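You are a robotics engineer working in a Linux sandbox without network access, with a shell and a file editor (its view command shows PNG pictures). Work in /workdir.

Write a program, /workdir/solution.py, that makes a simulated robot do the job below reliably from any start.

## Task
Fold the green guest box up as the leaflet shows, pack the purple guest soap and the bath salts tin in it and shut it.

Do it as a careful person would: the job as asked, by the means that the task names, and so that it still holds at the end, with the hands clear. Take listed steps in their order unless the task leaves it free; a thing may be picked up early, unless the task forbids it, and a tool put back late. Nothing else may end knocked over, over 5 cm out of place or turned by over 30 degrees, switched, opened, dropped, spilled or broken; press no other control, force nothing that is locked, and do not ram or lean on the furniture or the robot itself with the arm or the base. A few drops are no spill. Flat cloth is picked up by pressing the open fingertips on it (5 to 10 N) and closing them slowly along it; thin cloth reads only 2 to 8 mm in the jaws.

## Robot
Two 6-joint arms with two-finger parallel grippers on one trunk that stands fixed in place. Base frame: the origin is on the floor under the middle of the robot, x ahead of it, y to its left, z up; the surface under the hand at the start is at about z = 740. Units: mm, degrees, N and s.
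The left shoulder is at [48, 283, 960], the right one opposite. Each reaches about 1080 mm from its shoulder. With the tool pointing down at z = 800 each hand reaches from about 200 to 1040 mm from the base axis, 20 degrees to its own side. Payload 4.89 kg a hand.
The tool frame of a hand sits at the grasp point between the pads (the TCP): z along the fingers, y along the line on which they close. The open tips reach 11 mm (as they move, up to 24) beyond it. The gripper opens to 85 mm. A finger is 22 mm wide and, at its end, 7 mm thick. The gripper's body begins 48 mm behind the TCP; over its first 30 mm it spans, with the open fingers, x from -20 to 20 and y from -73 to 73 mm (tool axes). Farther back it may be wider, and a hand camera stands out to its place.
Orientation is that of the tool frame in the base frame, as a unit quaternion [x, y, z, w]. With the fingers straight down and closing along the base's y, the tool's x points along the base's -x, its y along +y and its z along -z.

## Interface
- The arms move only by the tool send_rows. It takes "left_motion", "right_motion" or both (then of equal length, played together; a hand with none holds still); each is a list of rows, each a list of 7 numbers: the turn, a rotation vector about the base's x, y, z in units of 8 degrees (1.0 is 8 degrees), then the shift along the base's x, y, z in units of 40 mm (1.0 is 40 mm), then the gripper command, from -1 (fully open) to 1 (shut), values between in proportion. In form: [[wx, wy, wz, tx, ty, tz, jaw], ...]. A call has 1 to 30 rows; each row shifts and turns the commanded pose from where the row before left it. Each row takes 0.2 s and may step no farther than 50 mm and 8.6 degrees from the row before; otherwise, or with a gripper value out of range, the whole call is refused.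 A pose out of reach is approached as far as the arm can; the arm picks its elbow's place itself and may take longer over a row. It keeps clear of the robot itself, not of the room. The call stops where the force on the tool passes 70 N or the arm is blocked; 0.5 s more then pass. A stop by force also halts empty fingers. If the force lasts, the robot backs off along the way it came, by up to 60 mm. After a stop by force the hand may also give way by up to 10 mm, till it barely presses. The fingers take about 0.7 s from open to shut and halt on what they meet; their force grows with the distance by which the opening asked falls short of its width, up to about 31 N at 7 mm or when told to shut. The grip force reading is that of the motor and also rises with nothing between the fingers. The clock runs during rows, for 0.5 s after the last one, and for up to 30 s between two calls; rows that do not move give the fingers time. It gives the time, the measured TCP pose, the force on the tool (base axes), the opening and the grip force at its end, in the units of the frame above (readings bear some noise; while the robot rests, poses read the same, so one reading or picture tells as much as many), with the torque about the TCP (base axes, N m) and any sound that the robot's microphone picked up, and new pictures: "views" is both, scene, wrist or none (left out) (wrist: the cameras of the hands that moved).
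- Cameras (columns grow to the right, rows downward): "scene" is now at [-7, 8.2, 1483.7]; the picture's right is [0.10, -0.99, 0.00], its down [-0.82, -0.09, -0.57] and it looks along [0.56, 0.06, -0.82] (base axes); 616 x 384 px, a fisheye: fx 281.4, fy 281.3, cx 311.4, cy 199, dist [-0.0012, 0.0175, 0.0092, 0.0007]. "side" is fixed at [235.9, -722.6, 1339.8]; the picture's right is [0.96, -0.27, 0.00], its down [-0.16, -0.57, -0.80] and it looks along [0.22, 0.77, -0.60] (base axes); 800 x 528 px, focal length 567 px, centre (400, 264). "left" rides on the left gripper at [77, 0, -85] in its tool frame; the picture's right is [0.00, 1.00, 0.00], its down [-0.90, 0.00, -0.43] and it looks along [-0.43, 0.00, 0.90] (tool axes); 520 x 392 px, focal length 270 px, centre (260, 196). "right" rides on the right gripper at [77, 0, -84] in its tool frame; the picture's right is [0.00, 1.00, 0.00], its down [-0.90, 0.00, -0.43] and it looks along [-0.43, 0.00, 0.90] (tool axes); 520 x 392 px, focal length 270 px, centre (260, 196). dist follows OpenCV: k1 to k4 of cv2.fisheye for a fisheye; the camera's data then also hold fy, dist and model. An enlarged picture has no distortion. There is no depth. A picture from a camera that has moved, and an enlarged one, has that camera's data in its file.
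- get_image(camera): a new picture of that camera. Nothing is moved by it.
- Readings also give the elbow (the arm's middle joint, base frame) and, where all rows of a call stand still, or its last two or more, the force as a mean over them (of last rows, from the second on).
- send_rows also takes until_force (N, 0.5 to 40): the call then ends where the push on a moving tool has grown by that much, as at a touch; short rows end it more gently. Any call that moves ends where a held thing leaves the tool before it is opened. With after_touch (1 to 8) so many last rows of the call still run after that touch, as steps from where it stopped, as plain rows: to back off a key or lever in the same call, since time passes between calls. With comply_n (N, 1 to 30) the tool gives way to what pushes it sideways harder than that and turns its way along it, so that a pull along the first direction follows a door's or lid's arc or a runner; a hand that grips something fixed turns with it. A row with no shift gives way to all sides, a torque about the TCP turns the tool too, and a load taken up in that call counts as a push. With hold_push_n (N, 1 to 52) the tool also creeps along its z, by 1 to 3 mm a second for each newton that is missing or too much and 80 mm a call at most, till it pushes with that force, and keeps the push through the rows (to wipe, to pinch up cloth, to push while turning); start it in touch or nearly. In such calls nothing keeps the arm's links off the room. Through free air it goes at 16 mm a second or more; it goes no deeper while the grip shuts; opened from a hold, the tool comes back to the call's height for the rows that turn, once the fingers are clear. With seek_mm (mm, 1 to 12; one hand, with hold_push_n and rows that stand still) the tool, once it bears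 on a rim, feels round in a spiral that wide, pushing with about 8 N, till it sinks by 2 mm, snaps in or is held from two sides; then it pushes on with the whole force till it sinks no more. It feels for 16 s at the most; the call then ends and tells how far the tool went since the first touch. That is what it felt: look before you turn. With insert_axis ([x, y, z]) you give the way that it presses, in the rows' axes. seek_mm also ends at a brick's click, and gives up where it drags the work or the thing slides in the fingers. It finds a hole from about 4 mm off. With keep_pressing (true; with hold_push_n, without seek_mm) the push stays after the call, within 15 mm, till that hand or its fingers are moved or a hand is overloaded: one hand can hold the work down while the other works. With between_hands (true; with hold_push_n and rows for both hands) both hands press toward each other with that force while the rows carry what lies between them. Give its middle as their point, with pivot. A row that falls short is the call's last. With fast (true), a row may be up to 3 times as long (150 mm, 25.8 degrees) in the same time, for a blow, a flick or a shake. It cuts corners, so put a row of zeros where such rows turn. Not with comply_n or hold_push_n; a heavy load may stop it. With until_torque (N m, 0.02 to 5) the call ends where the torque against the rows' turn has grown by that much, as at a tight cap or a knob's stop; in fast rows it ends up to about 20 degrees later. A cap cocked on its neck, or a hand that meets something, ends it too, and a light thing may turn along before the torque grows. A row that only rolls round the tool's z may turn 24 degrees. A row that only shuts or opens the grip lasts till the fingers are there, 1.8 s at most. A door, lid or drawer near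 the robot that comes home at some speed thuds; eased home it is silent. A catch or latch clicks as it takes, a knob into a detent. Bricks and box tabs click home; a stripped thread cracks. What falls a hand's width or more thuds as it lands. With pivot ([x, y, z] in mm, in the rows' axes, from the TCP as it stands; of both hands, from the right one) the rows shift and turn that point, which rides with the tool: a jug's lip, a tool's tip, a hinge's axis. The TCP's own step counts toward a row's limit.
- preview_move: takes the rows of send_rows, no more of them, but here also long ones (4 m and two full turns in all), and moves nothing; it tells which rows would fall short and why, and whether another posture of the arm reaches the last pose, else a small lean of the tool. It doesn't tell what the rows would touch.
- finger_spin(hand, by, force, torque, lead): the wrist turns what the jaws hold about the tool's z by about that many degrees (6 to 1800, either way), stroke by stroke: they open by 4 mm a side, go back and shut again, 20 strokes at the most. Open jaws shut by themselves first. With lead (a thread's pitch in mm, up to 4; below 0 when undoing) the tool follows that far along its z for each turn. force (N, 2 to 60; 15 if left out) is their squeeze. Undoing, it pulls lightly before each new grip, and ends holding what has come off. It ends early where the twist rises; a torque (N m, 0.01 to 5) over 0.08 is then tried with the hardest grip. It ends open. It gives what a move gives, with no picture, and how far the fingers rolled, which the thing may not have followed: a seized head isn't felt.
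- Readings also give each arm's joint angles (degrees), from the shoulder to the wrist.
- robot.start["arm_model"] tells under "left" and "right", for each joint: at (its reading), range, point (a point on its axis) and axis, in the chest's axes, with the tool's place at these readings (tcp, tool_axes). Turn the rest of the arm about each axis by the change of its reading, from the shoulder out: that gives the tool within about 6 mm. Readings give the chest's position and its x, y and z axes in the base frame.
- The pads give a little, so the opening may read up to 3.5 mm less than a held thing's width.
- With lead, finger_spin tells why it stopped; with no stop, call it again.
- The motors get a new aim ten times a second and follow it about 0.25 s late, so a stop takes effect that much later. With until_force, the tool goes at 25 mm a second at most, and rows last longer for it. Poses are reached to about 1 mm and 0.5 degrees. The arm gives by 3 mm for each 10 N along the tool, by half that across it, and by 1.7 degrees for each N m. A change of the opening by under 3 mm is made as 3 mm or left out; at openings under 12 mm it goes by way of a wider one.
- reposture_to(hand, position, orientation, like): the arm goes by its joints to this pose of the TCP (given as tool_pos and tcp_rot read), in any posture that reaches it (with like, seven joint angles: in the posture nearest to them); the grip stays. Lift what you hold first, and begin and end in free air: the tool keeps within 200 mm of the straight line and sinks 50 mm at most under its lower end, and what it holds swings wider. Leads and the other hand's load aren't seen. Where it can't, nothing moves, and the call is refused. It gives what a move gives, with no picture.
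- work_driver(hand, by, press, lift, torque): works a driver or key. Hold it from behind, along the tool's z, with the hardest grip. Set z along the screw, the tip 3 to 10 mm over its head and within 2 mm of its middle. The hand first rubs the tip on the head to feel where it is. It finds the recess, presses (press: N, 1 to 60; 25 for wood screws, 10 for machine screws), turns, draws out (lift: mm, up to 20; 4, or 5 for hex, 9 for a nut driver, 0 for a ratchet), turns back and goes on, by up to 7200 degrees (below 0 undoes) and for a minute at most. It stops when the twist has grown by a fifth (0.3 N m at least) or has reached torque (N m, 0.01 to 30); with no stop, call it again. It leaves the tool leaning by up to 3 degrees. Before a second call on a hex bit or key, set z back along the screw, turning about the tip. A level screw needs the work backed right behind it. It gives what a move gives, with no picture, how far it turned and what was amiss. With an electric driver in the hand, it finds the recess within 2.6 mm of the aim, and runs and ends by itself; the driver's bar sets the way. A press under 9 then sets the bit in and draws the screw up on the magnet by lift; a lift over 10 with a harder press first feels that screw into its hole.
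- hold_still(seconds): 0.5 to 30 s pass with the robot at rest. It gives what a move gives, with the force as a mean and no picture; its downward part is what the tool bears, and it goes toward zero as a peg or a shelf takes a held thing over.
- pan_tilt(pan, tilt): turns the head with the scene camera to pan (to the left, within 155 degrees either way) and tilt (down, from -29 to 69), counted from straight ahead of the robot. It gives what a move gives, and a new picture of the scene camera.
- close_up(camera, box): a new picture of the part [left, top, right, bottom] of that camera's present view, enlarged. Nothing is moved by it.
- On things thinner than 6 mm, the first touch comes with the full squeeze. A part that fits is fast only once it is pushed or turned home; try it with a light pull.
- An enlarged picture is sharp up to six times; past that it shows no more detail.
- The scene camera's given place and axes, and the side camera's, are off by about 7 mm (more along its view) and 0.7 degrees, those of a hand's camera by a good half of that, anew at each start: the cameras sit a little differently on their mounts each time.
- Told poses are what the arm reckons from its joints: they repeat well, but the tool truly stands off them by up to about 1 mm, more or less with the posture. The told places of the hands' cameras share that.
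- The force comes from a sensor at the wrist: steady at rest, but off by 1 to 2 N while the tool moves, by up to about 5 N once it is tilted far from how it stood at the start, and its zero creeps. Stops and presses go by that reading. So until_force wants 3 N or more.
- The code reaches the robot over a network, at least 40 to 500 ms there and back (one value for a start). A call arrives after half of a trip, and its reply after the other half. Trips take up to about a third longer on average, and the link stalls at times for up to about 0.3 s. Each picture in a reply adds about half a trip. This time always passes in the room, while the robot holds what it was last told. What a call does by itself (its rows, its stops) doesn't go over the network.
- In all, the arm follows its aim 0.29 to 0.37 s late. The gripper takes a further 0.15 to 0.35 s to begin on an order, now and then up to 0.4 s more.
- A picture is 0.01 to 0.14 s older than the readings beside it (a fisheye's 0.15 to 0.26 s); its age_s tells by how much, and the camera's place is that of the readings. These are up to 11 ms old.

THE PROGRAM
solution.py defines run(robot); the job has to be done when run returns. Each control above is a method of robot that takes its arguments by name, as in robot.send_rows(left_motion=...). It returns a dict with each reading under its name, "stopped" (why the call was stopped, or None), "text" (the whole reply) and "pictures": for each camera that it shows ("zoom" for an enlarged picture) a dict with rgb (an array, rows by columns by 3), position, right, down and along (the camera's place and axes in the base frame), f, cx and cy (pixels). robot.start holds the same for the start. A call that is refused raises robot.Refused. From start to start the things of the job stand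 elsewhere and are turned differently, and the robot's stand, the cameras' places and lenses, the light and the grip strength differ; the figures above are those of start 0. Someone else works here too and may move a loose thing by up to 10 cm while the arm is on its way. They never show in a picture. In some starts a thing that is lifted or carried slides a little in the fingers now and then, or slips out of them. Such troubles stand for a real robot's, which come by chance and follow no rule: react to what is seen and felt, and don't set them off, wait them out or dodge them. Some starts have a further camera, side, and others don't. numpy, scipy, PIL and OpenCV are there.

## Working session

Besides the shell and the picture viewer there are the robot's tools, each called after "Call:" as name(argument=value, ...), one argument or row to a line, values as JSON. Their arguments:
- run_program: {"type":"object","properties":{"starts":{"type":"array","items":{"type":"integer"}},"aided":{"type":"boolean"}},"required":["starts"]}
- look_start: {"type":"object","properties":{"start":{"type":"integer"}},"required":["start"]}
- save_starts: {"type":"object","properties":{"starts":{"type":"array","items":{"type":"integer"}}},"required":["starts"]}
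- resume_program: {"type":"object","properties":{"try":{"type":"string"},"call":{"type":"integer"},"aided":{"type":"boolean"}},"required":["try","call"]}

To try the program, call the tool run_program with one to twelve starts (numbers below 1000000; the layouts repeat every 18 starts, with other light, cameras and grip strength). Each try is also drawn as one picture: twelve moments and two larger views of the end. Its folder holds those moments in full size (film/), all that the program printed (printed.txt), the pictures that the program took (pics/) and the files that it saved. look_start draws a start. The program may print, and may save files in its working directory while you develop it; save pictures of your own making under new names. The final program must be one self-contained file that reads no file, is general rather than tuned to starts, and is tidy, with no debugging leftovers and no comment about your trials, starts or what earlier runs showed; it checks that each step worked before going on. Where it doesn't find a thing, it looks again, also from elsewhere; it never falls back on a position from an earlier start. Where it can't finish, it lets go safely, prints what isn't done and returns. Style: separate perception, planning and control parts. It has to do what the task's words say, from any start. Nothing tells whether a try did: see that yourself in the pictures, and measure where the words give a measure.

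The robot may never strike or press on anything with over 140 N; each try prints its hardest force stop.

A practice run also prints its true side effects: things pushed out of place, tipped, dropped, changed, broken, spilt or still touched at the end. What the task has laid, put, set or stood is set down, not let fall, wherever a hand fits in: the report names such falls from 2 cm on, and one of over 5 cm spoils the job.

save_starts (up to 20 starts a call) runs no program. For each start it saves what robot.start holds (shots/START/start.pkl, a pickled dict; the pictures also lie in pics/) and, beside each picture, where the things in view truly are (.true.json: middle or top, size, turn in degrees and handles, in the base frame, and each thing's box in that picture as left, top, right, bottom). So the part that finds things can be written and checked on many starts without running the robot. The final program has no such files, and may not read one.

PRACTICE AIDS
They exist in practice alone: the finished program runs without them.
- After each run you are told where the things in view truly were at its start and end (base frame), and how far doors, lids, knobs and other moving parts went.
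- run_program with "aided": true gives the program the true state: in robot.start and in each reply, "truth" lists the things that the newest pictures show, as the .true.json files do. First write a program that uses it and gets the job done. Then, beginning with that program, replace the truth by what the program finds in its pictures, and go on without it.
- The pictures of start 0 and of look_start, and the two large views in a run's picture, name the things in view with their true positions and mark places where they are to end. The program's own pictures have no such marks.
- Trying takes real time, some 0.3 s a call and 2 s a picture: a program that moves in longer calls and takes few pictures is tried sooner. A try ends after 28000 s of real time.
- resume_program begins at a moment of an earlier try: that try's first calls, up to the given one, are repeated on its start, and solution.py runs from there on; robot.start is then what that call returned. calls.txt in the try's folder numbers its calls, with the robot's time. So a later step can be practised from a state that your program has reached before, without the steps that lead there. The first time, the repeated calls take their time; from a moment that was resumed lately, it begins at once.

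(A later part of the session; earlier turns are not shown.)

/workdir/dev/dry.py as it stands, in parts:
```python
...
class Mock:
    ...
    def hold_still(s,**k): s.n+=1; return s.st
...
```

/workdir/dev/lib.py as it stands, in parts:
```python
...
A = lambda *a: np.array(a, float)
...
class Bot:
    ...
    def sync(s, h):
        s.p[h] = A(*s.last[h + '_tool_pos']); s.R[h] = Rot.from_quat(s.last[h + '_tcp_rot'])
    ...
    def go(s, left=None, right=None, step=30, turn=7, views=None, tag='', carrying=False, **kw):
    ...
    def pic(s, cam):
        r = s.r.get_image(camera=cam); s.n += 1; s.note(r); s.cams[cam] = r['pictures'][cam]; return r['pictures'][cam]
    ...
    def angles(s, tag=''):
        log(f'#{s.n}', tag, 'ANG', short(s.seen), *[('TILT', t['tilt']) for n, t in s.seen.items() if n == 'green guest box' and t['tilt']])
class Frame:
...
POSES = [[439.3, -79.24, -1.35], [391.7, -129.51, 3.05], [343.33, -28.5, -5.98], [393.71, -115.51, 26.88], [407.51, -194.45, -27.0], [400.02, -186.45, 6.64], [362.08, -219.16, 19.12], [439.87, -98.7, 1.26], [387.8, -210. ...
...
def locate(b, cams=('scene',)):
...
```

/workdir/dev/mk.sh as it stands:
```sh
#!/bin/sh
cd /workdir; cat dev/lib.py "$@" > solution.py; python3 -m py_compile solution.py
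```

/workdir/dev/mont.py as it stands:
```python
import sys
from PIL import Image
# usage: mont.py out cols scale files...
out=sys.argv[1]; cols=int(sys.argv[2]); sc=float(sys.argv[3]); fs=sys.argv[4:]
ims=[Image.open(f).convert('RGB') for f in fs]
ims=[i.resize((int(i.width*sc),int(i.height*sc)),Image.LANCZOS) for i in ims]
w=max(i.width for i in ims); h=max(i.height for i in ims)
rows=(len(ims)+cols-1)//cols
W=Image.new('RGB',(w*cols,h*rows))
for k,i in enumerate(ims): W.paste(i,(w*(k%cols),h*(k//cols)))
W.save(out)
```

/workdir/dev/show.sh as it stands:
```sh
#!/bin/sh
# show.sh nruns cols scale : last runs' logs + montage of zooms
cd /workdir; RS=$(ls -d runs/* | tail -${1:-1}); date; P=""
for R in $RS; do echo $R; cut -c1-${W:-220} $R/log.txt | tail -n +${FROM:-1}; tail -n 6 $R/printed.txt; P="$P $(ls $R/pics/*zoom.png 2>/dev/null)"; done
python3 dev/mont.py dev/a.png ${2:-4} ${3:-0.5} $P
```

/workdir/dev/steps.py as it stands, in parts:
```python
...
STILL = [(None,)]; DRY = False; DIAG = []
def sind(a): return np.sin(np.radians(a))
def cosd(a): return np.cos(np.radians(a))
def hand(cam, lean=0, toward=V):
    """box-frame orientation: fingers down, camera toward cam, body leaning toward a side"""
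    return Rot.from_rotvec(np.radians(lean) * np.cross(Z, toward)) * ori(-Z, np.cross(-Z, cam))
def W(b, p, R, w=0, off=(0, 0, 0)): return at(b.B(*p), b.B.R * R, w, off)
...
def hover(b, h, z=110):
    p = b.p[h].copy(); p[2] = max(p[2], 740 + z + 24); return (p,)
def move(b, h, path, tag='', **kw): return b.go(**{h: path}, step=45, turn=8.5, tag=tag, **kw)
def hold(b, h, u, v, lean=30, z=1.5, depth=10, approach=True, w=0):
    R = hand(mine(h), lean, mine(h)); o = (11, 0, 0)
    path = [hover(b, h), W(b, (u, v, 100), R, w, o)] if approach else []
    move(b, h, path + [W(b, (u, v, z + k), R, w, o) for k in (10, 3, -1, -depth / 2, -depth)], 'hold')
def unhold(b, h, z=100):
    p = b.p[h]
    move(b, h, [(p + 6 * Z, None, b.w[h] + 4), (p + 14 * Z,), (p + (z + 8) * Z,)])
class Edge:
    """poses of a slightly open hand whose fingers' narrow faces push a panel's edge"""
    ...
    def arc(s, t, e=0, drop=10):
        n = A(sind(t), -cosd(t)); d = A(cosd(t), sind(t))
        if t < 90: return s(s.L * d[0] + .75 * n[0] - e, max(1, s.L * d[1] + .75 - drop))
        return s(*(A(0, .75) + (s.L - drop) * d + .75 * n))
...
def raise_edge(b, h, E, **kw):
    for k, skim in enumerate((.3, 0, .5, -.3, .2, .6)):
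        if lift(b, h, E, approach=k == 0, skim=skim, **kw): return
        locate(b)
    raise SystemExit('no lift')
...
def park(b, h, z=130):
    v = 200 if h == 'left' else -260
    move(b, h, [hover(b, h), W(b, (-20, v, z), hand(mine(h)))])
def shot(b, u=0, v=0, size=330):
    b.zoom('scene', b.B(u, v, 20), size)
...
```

```bash
cd /workdir; tail -n 45 runs/023_start3/log.txt | cut -c1-240; ls runs/023_start3 runs/023_start3/pics | head -80; cat runs/023_start3/printed.txt | tail
```

```text
#52 LOC moved (-0.2 -0.3) -0.2 FW=90 IW=92 LBE=88 LLW=99 LS=91 RBE=85 RLW=92 RS=91 WT=88
#55 engage zt=0.0 t244 R(0.1 -291.7 1.0) e(0 -2.2 0.4) F(-1 -5 1) w24.0 
#56 handover t247 R(1.0 -284.3 23.9) e(0.9 -2.3 0.8) F(2 -6 2) w24.4 
#57 over t250 R(2.3 -212.1 8.1) e(2.0 -0.8 4.2) F(4 -2 12) w25.3 
#58 over ANG FW=90 IW=92 LBE=88 LLW=99 LS=91 LF=172 RBE=85 RLW=92 RS=91 WT=88
#60 LOC moved (0.0 0.0) 0.0 FW=90 IW=92 LBE=88 LLW=99 LS=91 LF=92 RBE=85 RLW=92 RS=91 WT=88
#63 LOC moved (0.1 0.5) 0.0 FW=90 IW=92 LBE=88 LLW=99 LS=91 LF=92 RBE=85 RLW=92 RS=91 WT=88
#66 grip t265 L(200.4 279.7 11.8) e(0.1 0.5 -0.2) F(0 -0 0) w46.0 
#67 carry t269 L(-29.7 -6.0 9.4) e(-0.7 0.0 -0.1) F(0 -0 -1) w46.0 
#68 release t272 L(-29.7 -5.7 100.6) e(-0.6 0.3 0) F(-0 -0 -0) w52.4 
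#69 LOC moved (0.0 0.0) 0.0 FW=90 IW=92 LBE=88 LLW=99 LS=91 LF=92 RBE=85 RLW=92 RS=91 WT=88
#71 grip t278 L(172.3 372.1 12.1) e(-0.6 0.9 -0.3) F(-0 -0 0) w49.5 
#72 carry t283 L(38.3 -5.1 10.0) e(-0.7 0.9 -0.4) F(0 -0 -0) w49.5 
#73 release t286 L(38.0 -4.6 100.6) e(-1.0 1.5 -1.0) F(-0 -0 -0) w56.1 
#74 LOC moved (0.0 0.0) 0.0 FW=90 IW=92 LBE=88 LLW=99 LS=91 LF=92 RBE=85 RLW=92 RS=91 WT=88
#75 hold t291 L(45.7 65.8 53.7) e(-0.4 0.1 7.3) F(-1 2 19) w33.2 
#77 wing grip t296 R(-79.3 -175.9 22.7) e(0.6 0 -1.3) F(0 1 -0) w2.0 
#78 raise t301 R(-79.8 -148.7 77.2) e(0.1 0.3 -0.6) F(-1 2 -0) w2.0 
#79 let go t304 R(-80.0 -164.9 166.3) e(0 -0.1 -0.2) F(-0 1 -1) w29.9 
#80 LOC moved (-0.5 -0.5) -0.4 BW=21 FW=90 IW=92 LBE=88 LLW=99 LS=91 LF=92 RBE=85 RLW=90 RS=90 WT=88
#82 straddle t309 R(-47.8 -187.2 65.0) e(0.2 -0.1 -1.0) F(-0 0 -0) w85.1 
#83 LOC moved (0.0 0.0) 0.0 BW=21 FW=90 IW=92 LBE=88 LLW=99 LS=91 LF=92 RBE=85 RLW=90 RS=90 WT=88
#85 upright t312 R(-48.4 -30.0 144.0) e(-0.4 0.2 -1.0) F(-1 -0 -1) w85.1 
#86 LOC moved (0.0 0.0) 0.0 BW=86 FW=90 IW=92 LBE=90 LLW=99 LS=91 L=7 LF=92 RBE=89 RLW=90 RS=90 WT=88
#87 over t315 R(-48.4 -5.4 134.2) e(-0.4 -0.1 -1.0) F(-0 -1 -1) w80.3 
#88 LOC moved (0.0 0.0) 0.0 BW=90 FW=90 IW=92 LBE=90 LLW=99 LS=91 L=20 LF=92 RBE=90 RLW=90 RS=90 WT=88
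#90 over t318 R(-48.5 -0.8 116.2) e(-0.5 -0.2 -0.9) F(1 0 1) w49.5 
#91 LOC moved (0.1 0.1) -0.2 BW=90 FW=90 IW=92 LLW=99 LS=91 L=36 LF=115 RBE=90 RFE=90 RLW=90 RS=90 WT=88
#93 over t321 R(-49.1 11.0 102.2) e(-1.0 0.4 -1.1) F(-1 -0 1) w49.5 
#94 LOC moved (0.0 0.0) 0.0 BW=90 FW=90 IW=92 LLW=99 LS=91 L=49 LF=114 RBE=90 RFE=90 RLW=90 RS=90 WT=88
#96 over t324 R(-48.8 25.4 75.1) e(-0.6 0.5 -1.5) F(1 0 2) w52.8 
#97 LOC moved (0.1 0) 0.0 BW=90 FW=90 IW=92 LBE=90 LLW=99 LS=91 L=72 LF=102 RBE=90 RFE=90 RLW=90 RS=90 WT=88
#99 open t327 R(-49.0 41.0 71.0) e(-1.0 0.3 -1.5) F(1 -0 1) w68.0 
#100 LOC moved (0.0 0.0) 0.0 BW=90 FW=90 IW=92 LBE=90 LLW=99 LS=91 L=77 LF=100 RBE=90 RFE=90 RLW=90 RS=90 WT=88
#103 down t332 R(-48.8 56.9 56.4) e(-0.9 0.0 -1.0) F(0 -1 1) w40.5 
#104 LOC moved (-1.3 12.6) -4.4 BW=90 FW=90 IW=92 LLW=99 LS=91 L=89 LF=92 RBE=90 RFE=90 RLW=90 RS=90 WT=88
#106 press 3 t336 R(-50.8 40.4 52.9) e(-0.8 -0.2 -1.4) F(-1 0 1) w39.6 
#107  ANG BW=90 FW=90 IW=92 LBE=90 LLW=99 LS=91 L=93 LF=92 RBE=90 RFE=90 RLW=90 RS=90 WT=88
#108 press 7 t337 R(-50.6 40.5 51.2) e(-0.6 0.1 0.9) F(-2 0 6) w40.0 
#109  ANG BW=90 FW=90 IW=92 LBE=90 LLW=99 LS=91 L=94 LF=92 RBE=90 RFE=90 RLW=90 RS=90 WT=88
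#110 press 11 t339 R(-50.3 39.7 50.1) e(-0.4 -0.7 3.5) F(-3 -3 15) w42.0 
#111  ANG BW=90 FW=90 IW=92 LBE=90 LLW=99 LS=91 L=93 LF=93 RBE=90 RFE=90 RLW=90 RS=90 WT=88
#112 press 15 t341 R(-50.4 38.9 49.0) e(-0.4 -1.3 6.0) F(-3 -7 21) w44.9 
#113  ANG BW=91 FW=90 IW=92 LBE=93 LLW=99 LS=91 L=93 LF=94 RBE=91 RFE=90 RLW=90 RS=90 WT=88
#116 LOC moved (2.2 -5.3) 3.1 BW=83 FW=90 IW=92 LBE=90 LLW=99 LS=91 L=57 LF=93 RBE=89 RFE=90 RLW=90 RS=90 WT=88
runs/023_start3:
calls.txt
film
film.png
log.txt
pics
printed.txt
solution.py

runs/023_start3/pics:
124_zoom.json
124_zoom.png
125_scene.json
125_scene.png
133_scene.json
133_scene.png
135_scene.json
135_scene.png
137_scene.json
137_scene.png
139_scene.json
139_scene.png
141_scene.json
141_scene.png
143_scene.json
143_scene.png
145_scene.json
145_scene.png
147_scene.json
147_scene.png
150_scene.json
150_scene.png
152_scene.json
152_scene.png
158_scene.json
158_scene.png
160_scene.json
160_scene.png
162_scene.json
162_scene.png
164_scene.json
164_scene.png
166_scene.json
166_scene.png
168_scene.json
168_scene.png
170_scene.json
170_scene.png
172_scene.json
172_scene.png
175_scene.json
175_scene.png
177_scene.json
177_scene.png
184_scene.json
184_scene.png
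186_scene.json
186_scene.png
189_scene.json
189_scene.png
190_zoom.json
190_zoom.png
196_scene.json
196_scene.png
201_scene.json
201_scene.png
208_scene.json
208_scene.png
211_scene.json
211_scene.png
212_zoom.json
212_zoom.png
214_scene.json
214_scene.png
216_scene.json
216_scene.png
217_zoom.json
217_zoom.png
219_scene.json
219_scene.png
```

```bash
cd /workdir; python3 -c "
import json,glob
d=json.load(open(sorted(glob.glob('shots/3/pics/*scene.true.json'))[0]))
for t in (d if isinstance(d,list) else d.get('things',d)): print(t)
"; cat runs/023_start3/calls.txt | tail -50 | cut -c1-100
```

```text
{'name': 'green guest box', 'centre': [394.0, -115.0, 741.0], 'size': [162.0, 124.0, 2.0], 'yaw': -153.0, 'tilt': 0, 'foot_top_z': [740.0, 742.0], 'box': [286, 210, 350, 269]}
{'name': 'purple guest soap', 'centre': [441.0, 224.0, 754.0], 'size': [72.0, 46.0, 18.0], 'yaw': 47.0, 'tilt': 0, 'foot_top_z': [745.0, 763.0], 'box': [195, 228, 220, 252]}
{'name': 'green guest box inside', 'top': [394.0, -117.0, 742.0], 'size': [136.0, 91.0], 'yaw': -153.0}
{'name': 'bath salts tin', 'centre': [374.0, 293.0, 754.0], 'size': [50.0, 50.0, 19.0], 'yaw': 36.0, 'tilt': 0, 'foot_top_z': [745.0, 764.0], 'box': [177, 253, 196, 271]}
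{'name': 'guest box leaflet', 'centre': [745.0, -129.0, 873.0], 'size': [420.0, 193.0, 265.0], 'yaw': -95.0, 'tilt': 0, 'foot_top_z': [740.0, 1005.0], 'box': [233, 88, 365, 181]}
{'name': 'red soap tray', 'centre': [407.0, 258.0, 745.0], 'size': [115.0, 210.0, 11.0], 'yaw': 44.0, 'tilt': 0, 'foot_top_z': [740.0, 751.0], 'box': [163, 219, 233, 290]}
{'name': 'green guest box left lid wing', 'centre': [561.0, -230.0, 741.0], 'handles': [[584.0, -234.0, 741.0]], 'moves': 'turns', 'axis': [0.45, -0.89, 0.0], 'pivot': [542.0, -237.0, 741.0], 'now': 0.0, 'shut_open': [90.0, 0.0], 'box': [330, 181, 355, 203]}
{'name': 'green guest box left back ear', 'centre': [530.0, -146.0, 741.0], 'handles': [[530.0, -171.0, 741.0]], 'moves': 'turns', 'axis': [-0.89, -0.45, 0.0], 'pivot': [517.0, -120.0, 741.0], 'now': 0.0, 'shut_open': [90.0, 0.0], 'box': [306, 194, 330, 210]}
{'name': 'green guest box left front ear', 'centre': [450.0, 13.0, 741.0], 'handles': [[430.0, 28.0, 741.0]], 'moves': 'turns', 'axis': [0.89, 0.45, 0.0], 'pivot': [464.0, -13.0, 741.0], 'now': -0.0, 'shut_open': [90.0, 0.0], 'box': [263, 219, 285, 241]}
{'name': 'green guest box lid', 'centre': [473.0, -271.0, 741.0], 'moves': 'turns', 'axis': [-0.89, -0.45, 0.0], 'pivot': [446.0, -219.0, 741.0], 'now': -0.0, 'shut_open': [90.0, 0.0], 'box': [330, 186, 387, 235]}
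{'name': 'green guest box lid flap', 'centre': [509.0, -344.0, 741.0], 'handles': [[517.0, -358.0, 741.0]], 'moves': 'turns', 'axis': [-0.89, -0.45, 0.0], 'pivot': [499.0, -323.0, 741.0], 'now': -0.0, 'shut_open': [90.0, 0.0], 'box': [357, 183, 394, 215]}
{'name': 'green guest box left side', 'centre': [490.0, -67.0, 741.0], 'moves': 'turns', 'axis': [0.45, -0.89, 0.0], 'pivot': [466.0, -79.0, 741.0], 'now': -0.0, 'shut_open': [90.0, 0.0], 'box': [278, 202, 316, 230]}
{'name': 'green guest box back wall', 'centre': [434.0, -195.0, 741.0], 'moves': 'turns', 'axis': [-0.89, -0.45, 0.0], 'pivot': [422.0, -171.0, 741.0], 'now': -0.0, 'shut_open': [90.0, 0.0], 'box': [318, 203, 364, 246]}
{'name': 'green guest box inner wall', 'centre': [327.0, 16.0, 741.0], 'handles': [[319.0, 33.0, 741.0]], 'moves': 'turns', 'axis': [0.89, 0.45, 0.0], 'pivot': [339.0, -8.0, 741.0], 'now': -0.0, 'shut_open': [90.0, 0.0], 'box': [257, 242, 300, 291]}
{'name': 'green guest box right lid wing', 'centre': [387.0, -318.0, 741.0], 'handles': [[376.0, -339.0, 741.0]], 'moves': 'turns', 'axis': [-0.45, 0.89, 0.0], 'pivot': [404.0, -307.0, 741.0], 'now': 0.0, 'shut_open': [90.0, 0.0], 'box': [364, 217, 393, 238]}
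{'name': 'green guest box wall top', 'centre': [340.0, -10.0, 741.0], 'moves': 'turns', 'axis': [0.89, 0.45, 0.0], 'pivot': [341.0, -12.0, 741.0], 'now': -0.0, 'shut_open': [90.0, 0.0], 'box': [271, 241, 303, 281]}
163 272.0 s send_rows
164 272.2 s get_image
165 276.7 s send_rows
166 278.3 s send_rows
167 283.3 s send_rows
168 285.9 s send_rows
169 286.2 s get_image
170 290.6 s send_rows
171 293.1 s send_rows
172 296.4 s send_rows
173 301.0 s send_rows
174 303.7 s send_rows
175 303.9 s get_image
176 307.5 s send_rows
177 308.9 s send_rows
178 309.1 s get_image
179 309.4 s close_up
180 312.2 s send_rows
181 312.5 s get_image
182 315.0 s send_rows
183 315.2 s get_image
184 315.5 s close_up
185 318.4 s send_rows
186 318.6 s get_image
187 319.0 s close_up
188 320.6 s send_rows
189 320.8 s get_image
190 321.1 s close_up
191 323.7 s send_rows
192 323.9 s get_image
193 324.3 s close_up
194 326.7 s send_rows
195 327.0 s get_image
196 328.8 s send_rows
197 330.5 s send_rows
198 332.4 s send_rows
199 332.6 s get_image
200 332.9 s close_up
201 335.5 s send_rows
202 335.8 s get_image
203 337.2 s send_rows
204 337.4 s get_image
205 338.8 s send_rows
206 339.1 s get_image
207 341.1 s send_rows
208 341.3 s get_image
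209 343.9 s send_rows
210 347.3 s send_rows
211 347.5 s get_image
212 347.8 s close_up
```

View /workdir/runs/023_start3/film.png

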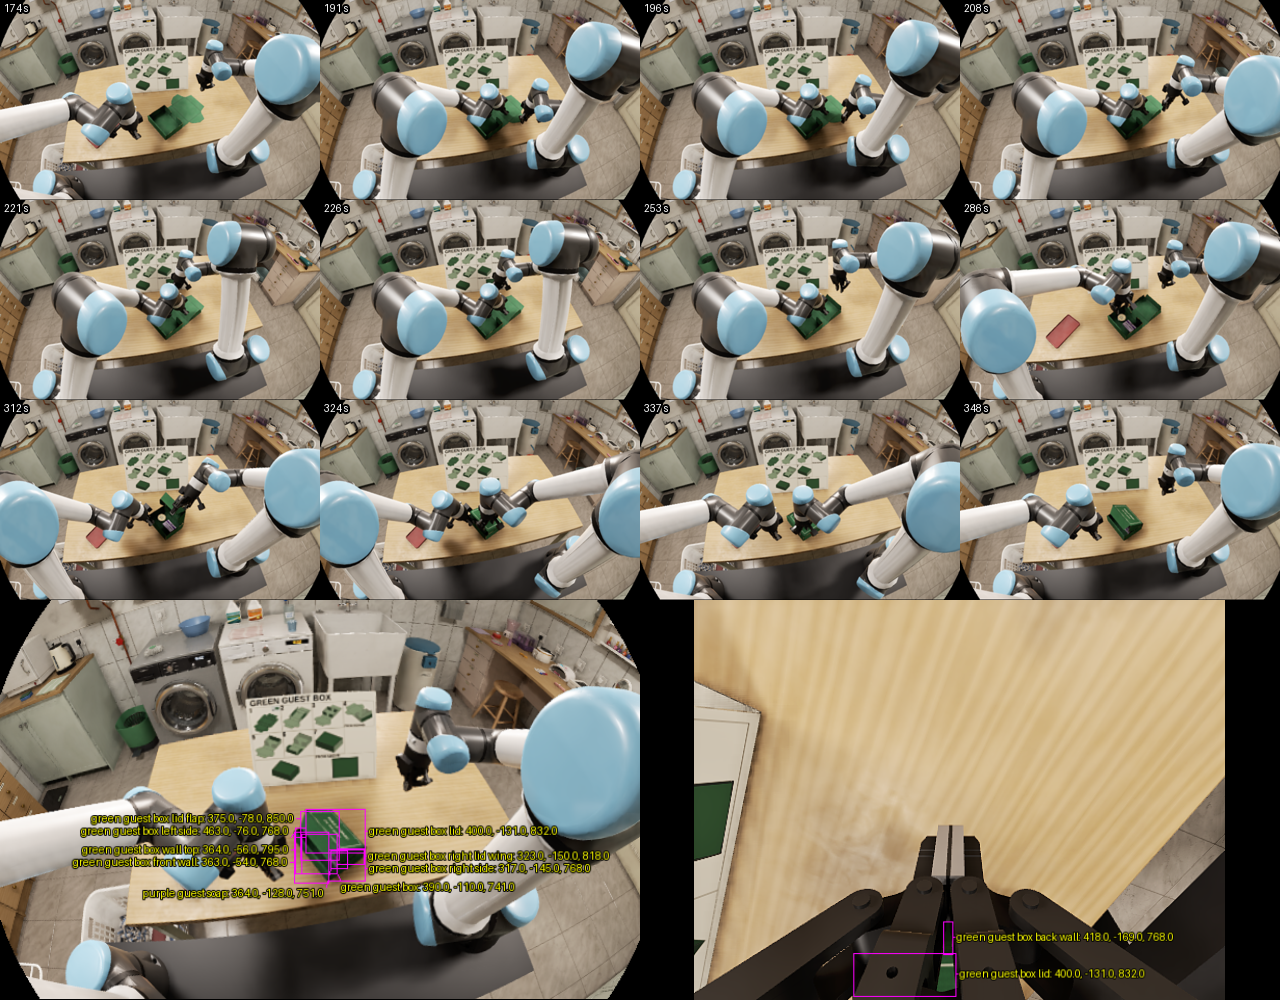

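```bash
cd /workdir; ls runs/023_start3/pics | tail -n +81; ls runs/023_start3/film; ls runs/003_start0/pics runs/002_start0/pics
```

```text
228_scene.json
228_scene.png
232_scene.json
232_scene.png
233_zoom.json
233_zoom.png
235_scene.json
235_scene.png
237_scene.json
237_scene.png
239_scene.json
239_scene.png
241_scene.json
241_scene.png
244_scene.json
244_scene.png
245_zoom.json
245_zoom.png
00_174s.png
01_191s.png
02_196s.png
03_208s.png
04_221s.png
05_226s.png
06_253s.png
07_286s.png
08_312s.png
09_324s.png
10_337s.png
11_348s.png
runs/002_start0/pics:
000_left.json
000_left.png
000_right.json
000_right.png
000_scene.json
000_scene.png
000_side.json
000_side.png
001_left.json
001_left.png
001_right.json
001_right.png
001_scene.json
001_scene.png
002_zoom.json
002_zoom.png
003_zoom.json
003_zoom.png
004_zoom.json
004_zoom.png
005_zoom.json
005_zoom.png
006_zoom.json
006_zoom.png
007_zoom.json
007_zoom.png
008_zoom.json
008_zoom.png
009_zoom.json
009_zoom.png

runs/003_start0/pics:
000_left.json
000_left.png
000_right.json
000_right.png
000_scene.json
000_scene.png
000_side.json
000_side.png
001_left.json
001_left.png
001_right.json
001_right.png
002_right.json
002_right.png
```

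```bash
cd /workdir; cat >> dev/steps2.py <<'EOF'
def flap(b, over=100):
    E = Edge(b, (0, -233), -V, 46.3, -V, U); raise_edge(b, 'right', E)
    b.go(right=[E.arc(42, 2.5, 7), E.arc(52, 1.5, 9), E.arc(64, .5, 11)] + [E.arc(t, 0, 12) for t in np.linspace(76, over, 4)] + STILL, tag='over')
    b.pic('scene'); b.angles('over')
    b.go(right=[E.arc(85, 0, 12), E.arc(60, 0, 14), E(46, 24), E(50, 70)])
def lid2(b, uh=30, ur=-35, a0=50, amax=108):
    R = hand(V, 30, V)
    move(b, 'left', [hover(b, 'left'), W(b, (uh, 65, 100), R, 32)] + [W(b, (uh, 65, 53.7 + k), R, 32) for k in (10, 3, -1, -4, -8)], 'hold')
    d = lambda t: A(-cosd(t), sind(t)); o = lambda t: A(-sind(t), -cosd(t))
    def ridge(t, L): return A(-62, .75) + 54.1 * d(t) + 116.9 * d(t + L)
    def K(p, lean, w, back=0):
        return W(b, A(ur, *(p + w / 2 * A(cosd(lean), sind(lean)) + back * d(90 - lean))), hand(-U, lean, -V), w)
    def G(t, a, w, back=0, L=0):
        lean = 90 - t - L - a
        return W(b, A(ur, *(ridge(t, L) + (22 + back) * d(t + L + a))), hand(-U, lean, -V), w)
    move(b, 'right', [hover(b, 'right'), G(0, a0, 36, 90), G(0, a0, 36, 35)])
    b.go(right=[G(0, a0, 36), G(0, a0, 0)] + STILL * 4, tag='flap grip')
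    b.go(right=[G(t, a0 - t / 4, 0, L=min(t / 3, 5)) for t in range(5, 41, 5)] + STILL, tag='raise', carrying=True); locate(b)
    Fl = lambda t, L, a, r, lean, w: K(ridge(t, L) + r * d(t + L + a) + .75 * o(t + L + a), lean, w)
    Ld = lambda t, L, x, lean, w=85: K(ridge(t, L) - x * d(t + L) + .75 * o(t + L), lean, w)
    b.go(right=[Fl(40, 5, 42, 22, 5, 14), Fl(40, 5, 44, 20, 8, 24), Fl(41, 5, 46, 18, 11, 34), Fl(42, 5, 48, 15, 14, 44), Fl(43, 5, 50, 12, 18, 54), Fl(44, 5, 52, 9, 22, 64), Fl(45, 5, 52, 5, 26, 74), Fl(46, 5, 52, 0, 30, 85)] + STILL, tag='shift')
    locate(b); shot(b, 0, -100, 420)
    b.go(right=[Ld(48, 5, 7, 35), Ld(52, 5, 14, 40), Ld(60, 5, 22, 42), Ld(70, 5, 32, 42), Ld(80, 5, 42, 42), Ld(88, 7, 50, 42)] + STILL, tag='upright')
    locate(b); shot(b, 0, -100, 420)
    b.go(right=[Ld(91, 12, 52, 42), Ld(91, 20, 52, 42), Ld(91, 28, 52, 40), Ld(91, 36, 51, 37), Ld(91, 44, 50, 32)] + STILL, tag='wings in')
    locate(b); shot(b, 0, -20, 300)
    def Vg(L, a, r, x=50):
        p = ridge(91, L) - x * d(91 + L) + .75 * o(91 + L); q = ridge(91, L) + r * d(91 + L + a) + .75 * o(91 + L + a)
        return K(p, np.degrees(np.arctan2(q[1] - p[1], q[0] - p[0])), np.linalg.norm(q - p))
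    for path in ([Ld(91, 44, 50, 32, 76), Vg(44, 52, 30), Vg(45, 64, 29), Vg(47, 76, 28)], [Vg(49, 86, 26), Vg(52, 96, 24), Vg(56, 103, 23), Vg(60, amax, 22)], [Vg(65, amax, 22), Vg(70, amax - 2, 19)]):
        b.go(right=path + STILL * 2, tag='flap in'); locate(b); shot(b, 0, -20, 300)
    b.go(right=[Ld(91, 72, 50, -2, 62), Ld(91, 73, 50, 0, 74), Ld(91, 74, 50, 0, 85)] + STILL, tag='open'); locate(b)
    b.go(right=[Ld(91, L, 50, 0) for L in (78, 82, 86, 89, 92)] + STILL, tag='down'); locate(b); shot(b, 0, 0, 300)
    p = b.p['right']
    b.go(right=[(p - 3 * Z,)] + STILL * 10, tag='press'); locate(b)
    b.go(right=[(p + k * Z,) for k in (0, 3, 6, 10, 20, 40, 80)]); locate(b)
    p = b.p['left']
    move(b, 'left', [(p + 6 * Z, None, 36), (p + 16 * Z,), W(b, (uh, 110, 90), R, 36)]); park(b, 'left'); park(b, 'right'); locate(b); shot(b, 0, 0, 300)
    b.r.hold_still(seconds=10); locate(b)
EOF
cat > dev/e12.py <<'EOF'
def run(robot):
    b=Bot(robot)
    b.B=Frame(*POSES[3]); locate(b)
    flap(b)
    unhold(b,'left'); b.sync('left'); locate(b)
    lid2(b)
EOF
./dev/mk.sh dev/steps.py dev/steps2.py dev/e12.py; cat dev/dry.py; sed -n 140,150p runs/023_start3/calls.txt; head -n 8 runs/023_start3/calls.txt; grep -n "#5[0-5] " runs/023_start3/log.txt | cut -c1-150
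```

```text
"""dry run of solution.py with a kinematic mock: joint limits, arm-arm and leaflet clearance"""
import sys,json,glob,pickle,numpy as np,os
sys.path.insert(0,'/workdir/dev'); import kin
from scipy.spatial.transform import Rotation as Rot
class Mock:
    def __init__(s,n):
        s.start=pickle.load(open(f'/workdir/shots/{n}/start.pkl','rb')); th={}
        for f in glob.glob(f'/workdir/shots/{n}/pics/*.true.json'):
            for t in json.load(open(f))['things']: th[t['name']]=t
        s.start['truth']=list(th.values()); s.st=dict(s.start); s.st['text']=''; s.st['stopped']=None; s.arm={h:kin.Arm(h) for h in('left','right')}
        s.p={h:np.array(s.start[h+'_tool_pos']) for h in s.arm}; s.R={h:Rot.from_quat(s.start[h+'_tcp_rot']) for h in s.arm}
        s.q={h:np.array(s.start[h+'_joint angles'])[kin.IDX] for h in s.arm}; s.w={h:85 for h in s.arm}; s.n=0; s.rep=[]; s.t=0
        L=th['guest box leaflet']; a=np.radians(L['yaw']+90); s.ld=np.array([np.cos(a),np.sin(a),0]); s.lc=np.array([*L['centre'][:2],740])-96.5*s.ld
    def leaf(s,caps):
        best=(1e9,'')
        for n,(a,b,r) in caps.items():
            for p in (a,(a+b)/2,b):
                d=p-s.lc; x=d@s.ld; y=abs(d@np.cross([0,0,1],s.ld)); t=np.clip((x*185+d[2]*265)/(185**2+265**2),0,1)
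                best=min(best,(np.linalg.norm([x-185*t,d[2]-265*t,max(0,y-210)])-r,n))
        return best
    def send_rows(s,left_motion=None,right_motion=None,**kw):
        s.n+=1; M={h:m for h,m in(('left',left_motion),('right',right_motion)) if m}; N=len(next(iter(M.values()))); s.t+=N*.2+.9
        for i in range(N):
            for h,m in M.items():
                r=np.array(m[i]); s.p[h]=s.p[h]+40*r[3:6]; s.R[h]=Rot.from_rotvec(np.radians(8*r[:3]))*s.R[h]; s.w[h]=85*(1-r[6])/2
                s.q[h],e=s.arm[h].ik(s.p[h],s.R[h],s.q[h]); lim=s.arm[h].lim; mg=np.minimum(s.q[h]-lim[:,0],lim[:,1]-s.q[h]); mg[4]=min(mg[4],abs(s.q[h][4]))
                s.rep.append(('joint',mg.min() if e<1 else -99,s.n,f'{h} j{mg.argmin()}'))
            C={h:s.arm[h].capsules(s.q[h],s.w[h]) for h in s.arm}
            d,nm=kin.clearance(C['left'],C['right']); s.rep.append(('arms',d,s.n,nm))
            for h in M:
                d,nm=s.leaf(C[h]); s.rep.append(('leaflet',d,s.n,h+' '+nm))
                s.rep.append(('table',)+min((min(a[2],b[2])-r-740,s.n,h+' '+n) for n,(a,b,r) in C[h].items() if n[0]!='f' and n!='link2'))
        for h in s.arm:
            s.st.update({h+'_tool_pos':list(s.p[h]),h+'_tcp_rot':list(s.R[h].as_quat()),h+'_gripper_width':round(s.w[h],1),h+'_contact_force':[0,0,0]})
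        s.st['clock']=round(s.t,1); return s.st
    def get_image(s,camera): s.n+=1; return s.st
    def close_up(s,**k): s.n+=1; return {**s.st,'pictures':{'zoom':None}}
    def hold_still(s,**k): s.n+=1; return s.st
if __name__=='__main__':
    import runpy; os.makedirs('/tmp/dry',exist_ok=True); os.chdir('/tmp/dry')
    for n in ([int(a) for a in sys.argv[1:]] or range(18)):
        if os.path.exists('log.txt'): os.remove('log.txt')
        m=Mock(n); g={}; exec(open('/workdir/solution.py').read(),g); g['DRY']=True; g['run'](m)
        print(n,f't={m.t:.0f}',*[f'{k} {r[1]:.0f} #{r[2]} {r[3]};' for k in('joint','arms','leaflet','table') for r in [min(x for x in m.rep if x[0]==k)]])
140 225.0 s get_image
141 226.2 s send_rows
142 226.4 s get_image
143 228.0 s send_rows
144 233.9 s send_rows
145 234.1 s get_image
146 236.4 s send_rows
147 236.7 s get_image
148 240.6 s send_rows
149 242.3 s send_rows
150 244.2 s send_rows
1 4.0 s send_rows
2 7.7 s send_rows
3 9.4 s send_rows
4 11.1 s send_rows
5 12.2 s send_rows
6 15.2 s send_rows
7 18.3 s send_rows
8 18.6 s get_image
45:#50 over ANG FW=90 IW=92 LBE=88 LLW=172 LS=91 RBE=85 RLW=92 RS=91 WT=88
46:#52 LOC moved (-0.2 -0.3) -0.2 FW=90 IW=92 LBE=88 LLW=99 LS=91 RBE=85 RLW=92 RS=91 WT=88
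47:#55 engage zt=0.0 t244 R(0.1 -291.7 1.0) e(0 -2.2 0.4) F(-1 -5 1) w24.0 
```

```bash
cd /workdir; cat > /tmp/d.py <<'EOF'
import re
s=open('/workdir/solution.py').read()
s=s.replace("    flap(b)\n    unhold","    hold(b,'left',0,-133,lean=25,w=32); flap(b)\n    unhold")
open('/workdir/solution.py','w').write(s)
EOF
python3 /tmp/d.py; python3 dev/dry.py 3 0 9 17; cat /tmp/dry/log.txt | cut -c1-120 | grep -v LOC | tail -22; ./dev/mk.sh dev/steps.py dev/steps2.py dev/e12.py
```

```text
3 t=64 joint 25 #44 left j2; arms -19 #42 link/link2; leaflet 67 #6 right link; table 33 #14 right link;
0 t=63 joint 16 #15 right j2; arms -19 #42 link/link2; leaflet 113 #12 left cam; table 33 #14 right link;
9 t=64 joint 20 #15 right j2; arms -19 #42 link/link2; leaflet 122 #6 right link; table 33 #14 right link;
17 t=64 joint 23 #23 right j2; arms -19 #42 link/link2; leaflet 138 #6 right link; table 33 #14 right link;
#2 hold t5 L(0.0 -143.0 -3.9) e(0.0 0.0 0) F(0 0 0) w32.0 
#5 engage zt=0.0 t13 R(0 -289.5 0.8) e(0 0.0 0) F(0 0 0) w24.0 
#6 handover t16 R(0 -281.6 23.2) e(0 0.0 0) F(0 0 0) w24.0 
#7 over t18 R(0 -240.1 38.4) e(0 0.0 0) F(0 0 0) w24.0 
#8 over ANG 
#12 hold t25 L(30.0 65.0 45.7) e(0.0 0.0 0) F(0 0 0) w32.0 
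#14 flap grip t32 R(-35.0 -247.1 17.6) e(0 0.0 0.0) F(0 0 0) 
#15 raise t34 R(-35.0 -188.0 140.1) e(0 0.0 0.0) F(0 0 0) 
#17 shift t37 R(-35.0 -137.1 151.9) e(0 0.0 0.0) F(0 0 0) w85.0 
#20 upright t39 R(-35.0 -27.2 150.0) e(0 0.0 0.0) F(0 0 0) w85.0 
#23 wings in t41 R(-35.0 21.8 125.2) e(0 0.0 0.0) F(0 0 0) w85.0 
#26 flap in t43 R(-35.0 18.8 109.1) e(0 0.0 0.0) F(0 0 0) w63.8 
#29 flap in t46 R(-35.0 21.6 89.0) e(0 0.0 0.0) F(0 0 0) w49.1 
#32 flap in t47 R(-35.0 26.6 75.7) e(0 0.0 0.0) F(0 0 0) w49.4 
#35 open t49 R(-35.0 45.9 72.9) e(0 0.0 0.0) F(0 0 0) w85.0 
#37 down t51 R(-35.0 48.3 52.1) e(0 0.0 0.0) F(0 0 0) w85.0 
#40 press t54 R(-35.0 48.3 49.1) e(0 0.0 0.0) F(0 0 0) w85.0 
```

```bash
cd /workdir; cat >> dev/dry.py <<'EOF'
        if os.environ.get('V'):
            for k,lim in(('arms',25),('joint',8),('leaflet',30),('table',15)):
                calls=sorted({x[2] for x in m.rep if x[0]==k and x[1]<lim})
                if calls: print('  ',k,*[f'#{c}:{r[1]:.0f}({r[3]})' for c in calls for r in [min(x for x in m.rep if x[0]==k and x[2]==c)]])
EOF
sed -i 's/def lid2(b, uh=30, ur=-35/def lid2(b, uh=40, ur=-42/' dev/steps2.py; ./dev/mk.sh dev/steps.py dev/steps2.py dev/e12.py; python3 /tmp/d.py; V=1 python3 dev/dry.py 3;  ./dev/mk.sh dev/steps.py dev/steps2.py dev/e12.py; cat dev/kin.py
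```

```text
3 t=64 joint 25 #44 left j2; arms -3 #42 link/link2; leaflet 67 #6 right link; table 33 #14 right link;
   arms #29:24(link/link2) #32:14(link/link2) #35:-2(link/link2) #37:-2(link/link) #40:-2(link/link) #42:-3(link/link2) #44:7(link/f1) #45:21(link2/link2)
import pickle, numpy as np
from scipy.spatial.transform import Rotation as Rot
AM = pickle.load(open('/workdir/shots/0/start.pkl','rb'))['arm_model']
IDX=[0,1,3,4,5,6]
def rod(a,t):
    K=np.array([[0,-a[2],a[1]],[a[2],0,-a[0]],[-a[1],a[0],0]]); return np.eye(3)+np.sin(t)*K+(1-np.cos(t))*K@K
class Arm:
    def __init__(s,h):
        m=AM[h]; s.q0=np.array(m['at'])[IDX]; s.lim=np.array(m['range'])[IDX]
        s.pt=np.array(m['point'])[IDX]+[0,0,960]; s.ax=np.array(m['axis'])[IDX]; s.ax/=np.linalg.norm(s.ax,axis=1)[:,None]
        s.tcp=np.array(m['tcp'])+[0,0,960]; s.R0=Rot.from_matrix(np.array(m['tool_axes']).T).as_matrix()
    def fk(s,q):
        R=np.eye(3); t=np.zeros(3); P=[];X=[]
        for p,a,d in zip(s.pt,s.ax,np.radians(q-s.q0)):
            P.append(R@p+t); X.append(R@a); Q=rod(a,d); t=t+R@(p-Q@p); R=R@Q
        return R@s.tcp+t,R@s.R0,np.array(P),np.array(X)
    def ik(s,p,R,q):
        q=q.copy(); R=R.as_matrix()
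        for it in range(40):
            c,C,P,X=s.fk(q); e=np.r_[p-c,200*Rot.from_matrix(R@C.T).as_rotvec()]
            if np.linalg.norm(e)<0.2: break
            J=np.vstack([np.cross(X,c-P).T,200*X.T]); d=np.degrees(np.linalg.solve(J.T@J+1e0*np.eye(6),J.T@e)); q+=d*min(1,15/np.abs(d).max())
        return q,np.linalg.norm(e)
    def capsules(s,q,w=0):
        c,C,P,X=s.fk(q); n=X[1]; T=lambda *v: c+C@np.array(v,float)
        e0=P[2]-n*np.dot(P[2]-P[1],n); fa=P[3]-n*np.dot(P[3]-P[2],n)
        out={'upper':(P[1],e0,55),'elbow':(e0,P[2],58),'fore':(P[2],fa,42),'w1':(P[3]+unit(P[3]-P[4])*45,P[4],42),'w2':(P[4],T(0,0,-242),42),'w3':(T(0,0,-275),T(0,0,-95),42),
          'cam':(T(80,-20,-92),T(80,20,-92),20),'link':(T(0,-45,-62),T(0,45,-62),21),'link2':(T(0,-w/2-13,-25),T(0,w/2+13,-25),20)}
        for sg in(-1,1): out['f%d'%sg]=(T(0,sg*(w/2+4),-20),T(0,sg*(w/2+4),13 if w<50 else 3),11)
        return out
def unit(v): return v/np.linalg.norm(v)
def segd(a,b,c,d):
    u=b-a;v=d-c;w=a-c;A=u@u;Bv=u@v;C=v@v;D=u@w;E=v@w;den=A*C-Bv*Bv
    s=np.clip((Bv*E-C*D)/den,0,1) if den>1e-9 else 0.
    t=np.clip((Bv*s+E)/max(C,1e-9),0,1); s=np.clip((Bv*t-D)/max(A,1e-9),0,1)
    return np.linalg.norm(w+s*u-t*v)
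def clearance(L,R):
    return min((segd(a[0],a[1],b[0],b[1])-a[2]-b[2],n+'/'+m) for n,a in L.items() for m,b in R.items())
if __name__=='__main__':
    for h,p,qq in(('left',[450.5,330.1,999.4],[0,1,0,0]),('right',[599.7,-369.6,772.9],[0.793,0.609,0,0])):
        a=Arm(h); print(a.ik(np.array(p),Rot.from_quat(qq),a.q0))
```

```bash
cd /workdir; sed -i 's/def lid2(b, uh=40, ur=-42/def lid2(b, uh=48, ur=-50/' dev/steps2.py; ./dev/mk.sh dev/steps.py dev/steps2.py dev/e12.py
```

```text
(no output)
```

Call:
resume_program(
  try="023_start3",
  call=147,
  aided=true,
)

```text
start 3: the program ran to its end; ended at 325 s after 55 calls; force stops 0; side effects: none; picture: runs/024_start3/film.png
truly, at the start (base frame, mm): green guest box middle [394.0, -115.0, 741.0], turned -153.0 degrees; purple guest soap middle [441.0, 224.0, 754.0], turned 47.0 degrees; green guest box inside top [394.0, -117.0, 742.0], turned -153.0 degrees; bath salts tin middle [374.0, 293.0, 754.0], turned 36.0 degrees; guest box leaflet middle [745.0, -129.0, 873.0], turned -95.0 degrees; red soap tray middle [407.0, 258.0, 745.0], turned 44.0 degrees; green guest box left lid wing middle [561.0, -230.0, 741.0], turned to 0.0 degrees (shut 90.0, open 0.0); green guest box left back ear middle [530.0, -146.0, 741.0], turned to 0.0 degrees (shut 90.0, open 0.0); green guest box left front ear middle [450.0, 13.0, 741.0], turned to -0.0 degrees (shut 90.0, open 0.0); green guest box lid middle [473.0, -271.0, 741.0], turned to -0.0 degrees (shut 90.0, open 0.0); green guest box lid flap middle [509.0, -344.0, 741.0], turned to -0.0 degrees (shut 90.0, open 0.0); green guest box left side middle [490.0, -67.0, 741.0], turned to -0.0 degrees (shut 90.0, open 0.0); green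 guest box back wall middle [434.0, -195.0, 741.0], turned to -0.0 degrees (shut 90.0, open 0.0); green guest box inner wall middle [327.0, 16.0, 741.0], turned to -0.0 degrees (shut 90.0, open 0.0); green guest box right lid wing middle [387.0, -318.0, 741.0], turned to 0.0 degrees (shut 90.0, open 0.0); green guest box wall top middle [340.0, -10.0, 741.0], turned to -0.0 degrees (shut 90.0, open 0.0)
truly, at the end (base frame, mm): green guest box middle [393.0, -116.0, 741.0], turned -153.0 degrees; purple guest soap middle [441.0, 224.0, 754.0], turned 47.0 degrees; green guest box inside top [394.0, -117.0, 742.0], turned -153.0 degrees; bath salts tin middle [374.0, 293.0, 754.0], turned 36.0 degrees; green guest box lid flap middle [504.0, -332.0, 781.0], turned to 54.3 degrees (shut 90.0, open 0.0); green guest box right lid wing middle [405.0, -307.0, 775.0], turned to 92.1 degrees (shut 90.0, open 0.0); green guest box lid middle [473.0, -271.0, 754.0], turned to -0.6 degrees (shut 90.0, open 0.0); green guest box wall top middle [366.0, -63.0, 795.0], turned to 87.6 degrees (shut 90.0, open 0.0); green guest box left lid wing middle [539.0, -238.0, 775.0], turned to 98.9 degrees (shut 90.0, open 0.0); green guest box front wall middle [365.0, -61.0, 768.0], turned to 89.5 degrees (shut 90.0, open 0.0); green guest box right front ear middle [320.0, -87.0, 768.0], turned to 89.6 degrees (shut 90.0, open 0.0); green guest box inner wall middle [367.0, -65.0, 769.0], turned to 91.6 degrees (shut 90.0, open 0.0); green guest box back wall middle [434.0, -195.0, 744.0], turned to 7.1 degrees (shut 90.0, open 0.0); green guest box right back ear middle [375.0, -195.0, 768.0], turned to 85.1 degrees (shut 90.0, open 0.0); green guest box right side middle [321.0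, -153.0, 768.0], turned to 89.9 degrees (shut 90.0, open 0.0); green guest box left back ear middle [467.0, -147.0, 767.0], turned to 87.9 degrees (shut 90.0, open 0.0)
truly, parts that move: green guest box left lid wing turns from 90 (shut) to 0 (open) degrees: 0 at the start, 0 to 172 on the way, 98.9 at the end; green guest box left back ear turns from 90 (shut) to 0 (open) degrees: 0 at the start, 0 to 88.4 on the way, 87.9 at the end; green guest box left front ear turns from 90 (shut) to 0 (open) degrees: -0 at the start, -0 to -0 on the way, -0 at the end; green guest box lid turns from 90 (shut) to 0 (open) degrees: -0 at the start, -0.6 to 12.5 on the way, -0.6 at the end; green guest box lid flap turns from 90 (shut) to 0 (open) degrees: -0 at the start, -0 to 98.2 on the way, 54.3 at the end; green guest box left side turns from 90 (shut) to 0 (open) degrees: -0 at the start, -0 to 91.4 on the way, 91.2 at the end; green guest box back wall turns from 90 (shut) to 0 (open) degrees: -0 at the start, -0.1 to 33.8 on the way, 7.1 at the end; green guest box inner wall turns from 90 (shut) to 0 (open) degrees: -0 at the start, -0 to 91.6 on the way, 91.6 at the end
```

```bash
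cd /workdir; sed -i 's/FW=90 IW=92 //' runs/024_start3/log.txt; W=200 dev/show.sh 1 4 0.5
```

```text
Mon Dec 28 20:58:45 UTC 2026
runs/024_start3
#1 LOC moved (-1.1 -0.7) 0.7 LBE=88 LLW=99 LS=91 RBE=85 RLW=92 RS=91 WT=88
#4 engage zt=0.4 t245 R(0.1 -291.5 1.8) e(0.2 -1.8 0.4) F(-1 -4 0) w24.0 
#5 handover t248 R(0.0 -282.2 23.6) e(0.0 -0.5 -0.2) F(0 0 0) w24.0 
#7 LOC moved (0.0 0.0) 0.0 LBE=88 LLW=99 LS=91 LF=4 RBE=85 RLW=92 RS=91 WT=88
#10 engage zt=-0.0 t254 R(0.3 -291.6 1.0) e(0.3 -2.0 0.6) F(-0 -5 2) w24.0 
#11 handover t257 R(0.6 -282.8 23.0) e(0.6 -0.8 -0.1) F(1 -4 1) w24.0 
#12 over t260 R(-0.2 -241.2 37.8) e(-0.2 -0.7 -0.5) F(-0 -2 0) w24.0 
#13 over ANG LBE=88 LLW=99 LS=91 LF=98 RBE=85 RLW=92 RS=91 WT=88
#16 LOC moved (0 0.8) -0.1 LBE=88 LLW=99 LS=91 LF=50 RBE=85 RLW=92 RS=91 WT=88
#17 hold t267 L(48.6 63.4 54.4) e(0.7 -1.3 8.5) F(-1 -1 21) w32.8 
#19 flap grip t273 R(-50.0 -246.9 17.5) e(0.0 0.1 -0.1) F(-0 2 1) w2.0 
#20 raise t276 R(-50.2 -188.6 139.5) e(-0.1 -0.5 -0.5) F(0 -1 0) w2.0 
#21 LOC moved (0 0) -0.2 BW=34 LBE=88 LLW=99 LS=91 L=12 LF=38 RBE=87 RLW=92 RS=90 WT=88 ('TILT', 1)
#22 shift t279 R(-50.3 -137.7 151.2) e(-0.3 -0.6 -0.8) F(-1 -1 -0) w85.1 
#23 LOC moved (0.0 0.0) 0.0 BW=30 LBE=88 LLW=99 LS=91 L=10 LF=92 RBE=86 RLW=92 RS=90 WT=88
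#25 upright t282 R(-50.3 -26.7 149.4) e(-0.3 0.5 -0.6) F(-1 0 -0) w85.1 
#26 LOC moved (0.0 0.0) 0.0 BW=7 LBE=88 LLW=99 LS=91 LF=54 RBE=85 RLW=92 RS=90 WT=88
#28 wings in t285 R(-50.3 21.0 125.0) e(-0.4 -0.8 -0.3) F(-0 0 -0) w85.1 
#29 LOC moved (0.0 0.0) 0.0 BW=7 LBE=88 LLW=99 LS=91 RBE=85 RFE=90 RLW=92 RS=90 WT=88
#31 flap in t288 R(-50.5 19.2 109.2) e(-0.5 0.3 0.2) F(-0 0 -0) w63.6 
#32 LOC moved (0.0 0.0) 0.0 BW=7 LBE=88 LLW=99 LS=91 RBE=85 RFE=90 RLW=92 RS=90 WT=88
#34 flap in t291 R(-49.9 21.4 88.9) e(0.1 -0.2 0.0) F(0 0 0) w48.4 
#35 LOC moved (0.0 -0.1) 0.0 BW=7 LBE=88 LLW=99 LS=91 LF=54 RBE=85 RFE=90 RLW=92 RS=90 WT=88
#37 flap in t294 R(-50.5 26.9 74.6) e(-0.4 0.2 -0.9) F(-0 -0 0) w48.4 
#38 LOC moved (0.0 0.0) 0.0 BW=7 LBE=88 LLW=99 LS=91 LF=54 RBE=85 RFE=90 RLW=92 RS=90 WT=88
#40 open t296 R(-50.4 45.8 71.9) e(-0.4 -0.1 -0.8) F(0 -0 0) w84.7 
#41 LOC moved (0.0 0.0) 0.0 BW=7 LBE=88 LLW=99 LS=91 RBE=85 RFE=90 RLW=92 RS=90 WT=88
#42 down t298 R(-50.4 48.3 51.6) e(-0.4 0 -0.3) F(-0 0 1) w84.7 
#43 LOC moved (0.0 0.0) 0.0 BW=7 LBE=88 LLW=99 LS=91 RBE=85 RFE=90 RLW=92 RS=90 WT=88
#45 press t302 R(-50.7 48.9 48.5) e(-0.7 0.5 -0.4) F(0 0 0) w84.7 
#46 LOC moved (0.0 0.0) 0.0 BW=7 LBE=88 LLW=99 LS=91 RBE=85 RFE=90 RLW=92 RS=90 WT=88
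#48 LOC moved (0 0.1) -0.0 BW=7 LBE=88 LLW=99 LS=91 RBE=85 RFE=90 RLW=92 RS=90 WT=88
#52 LOC moved (0.3 -0.2) -0.2 BW=7 LBE=88 LLW=99 LF=54 RBE=85 RFE=90 RLW=92 RS=90 WT=88
#54 LOC moved (0.0 0.0) 0.0 BW=7 LBE=88 LLW=99 LF=54 RBE=85 RFE=90 RLW=92 RS=90 WT=88
```

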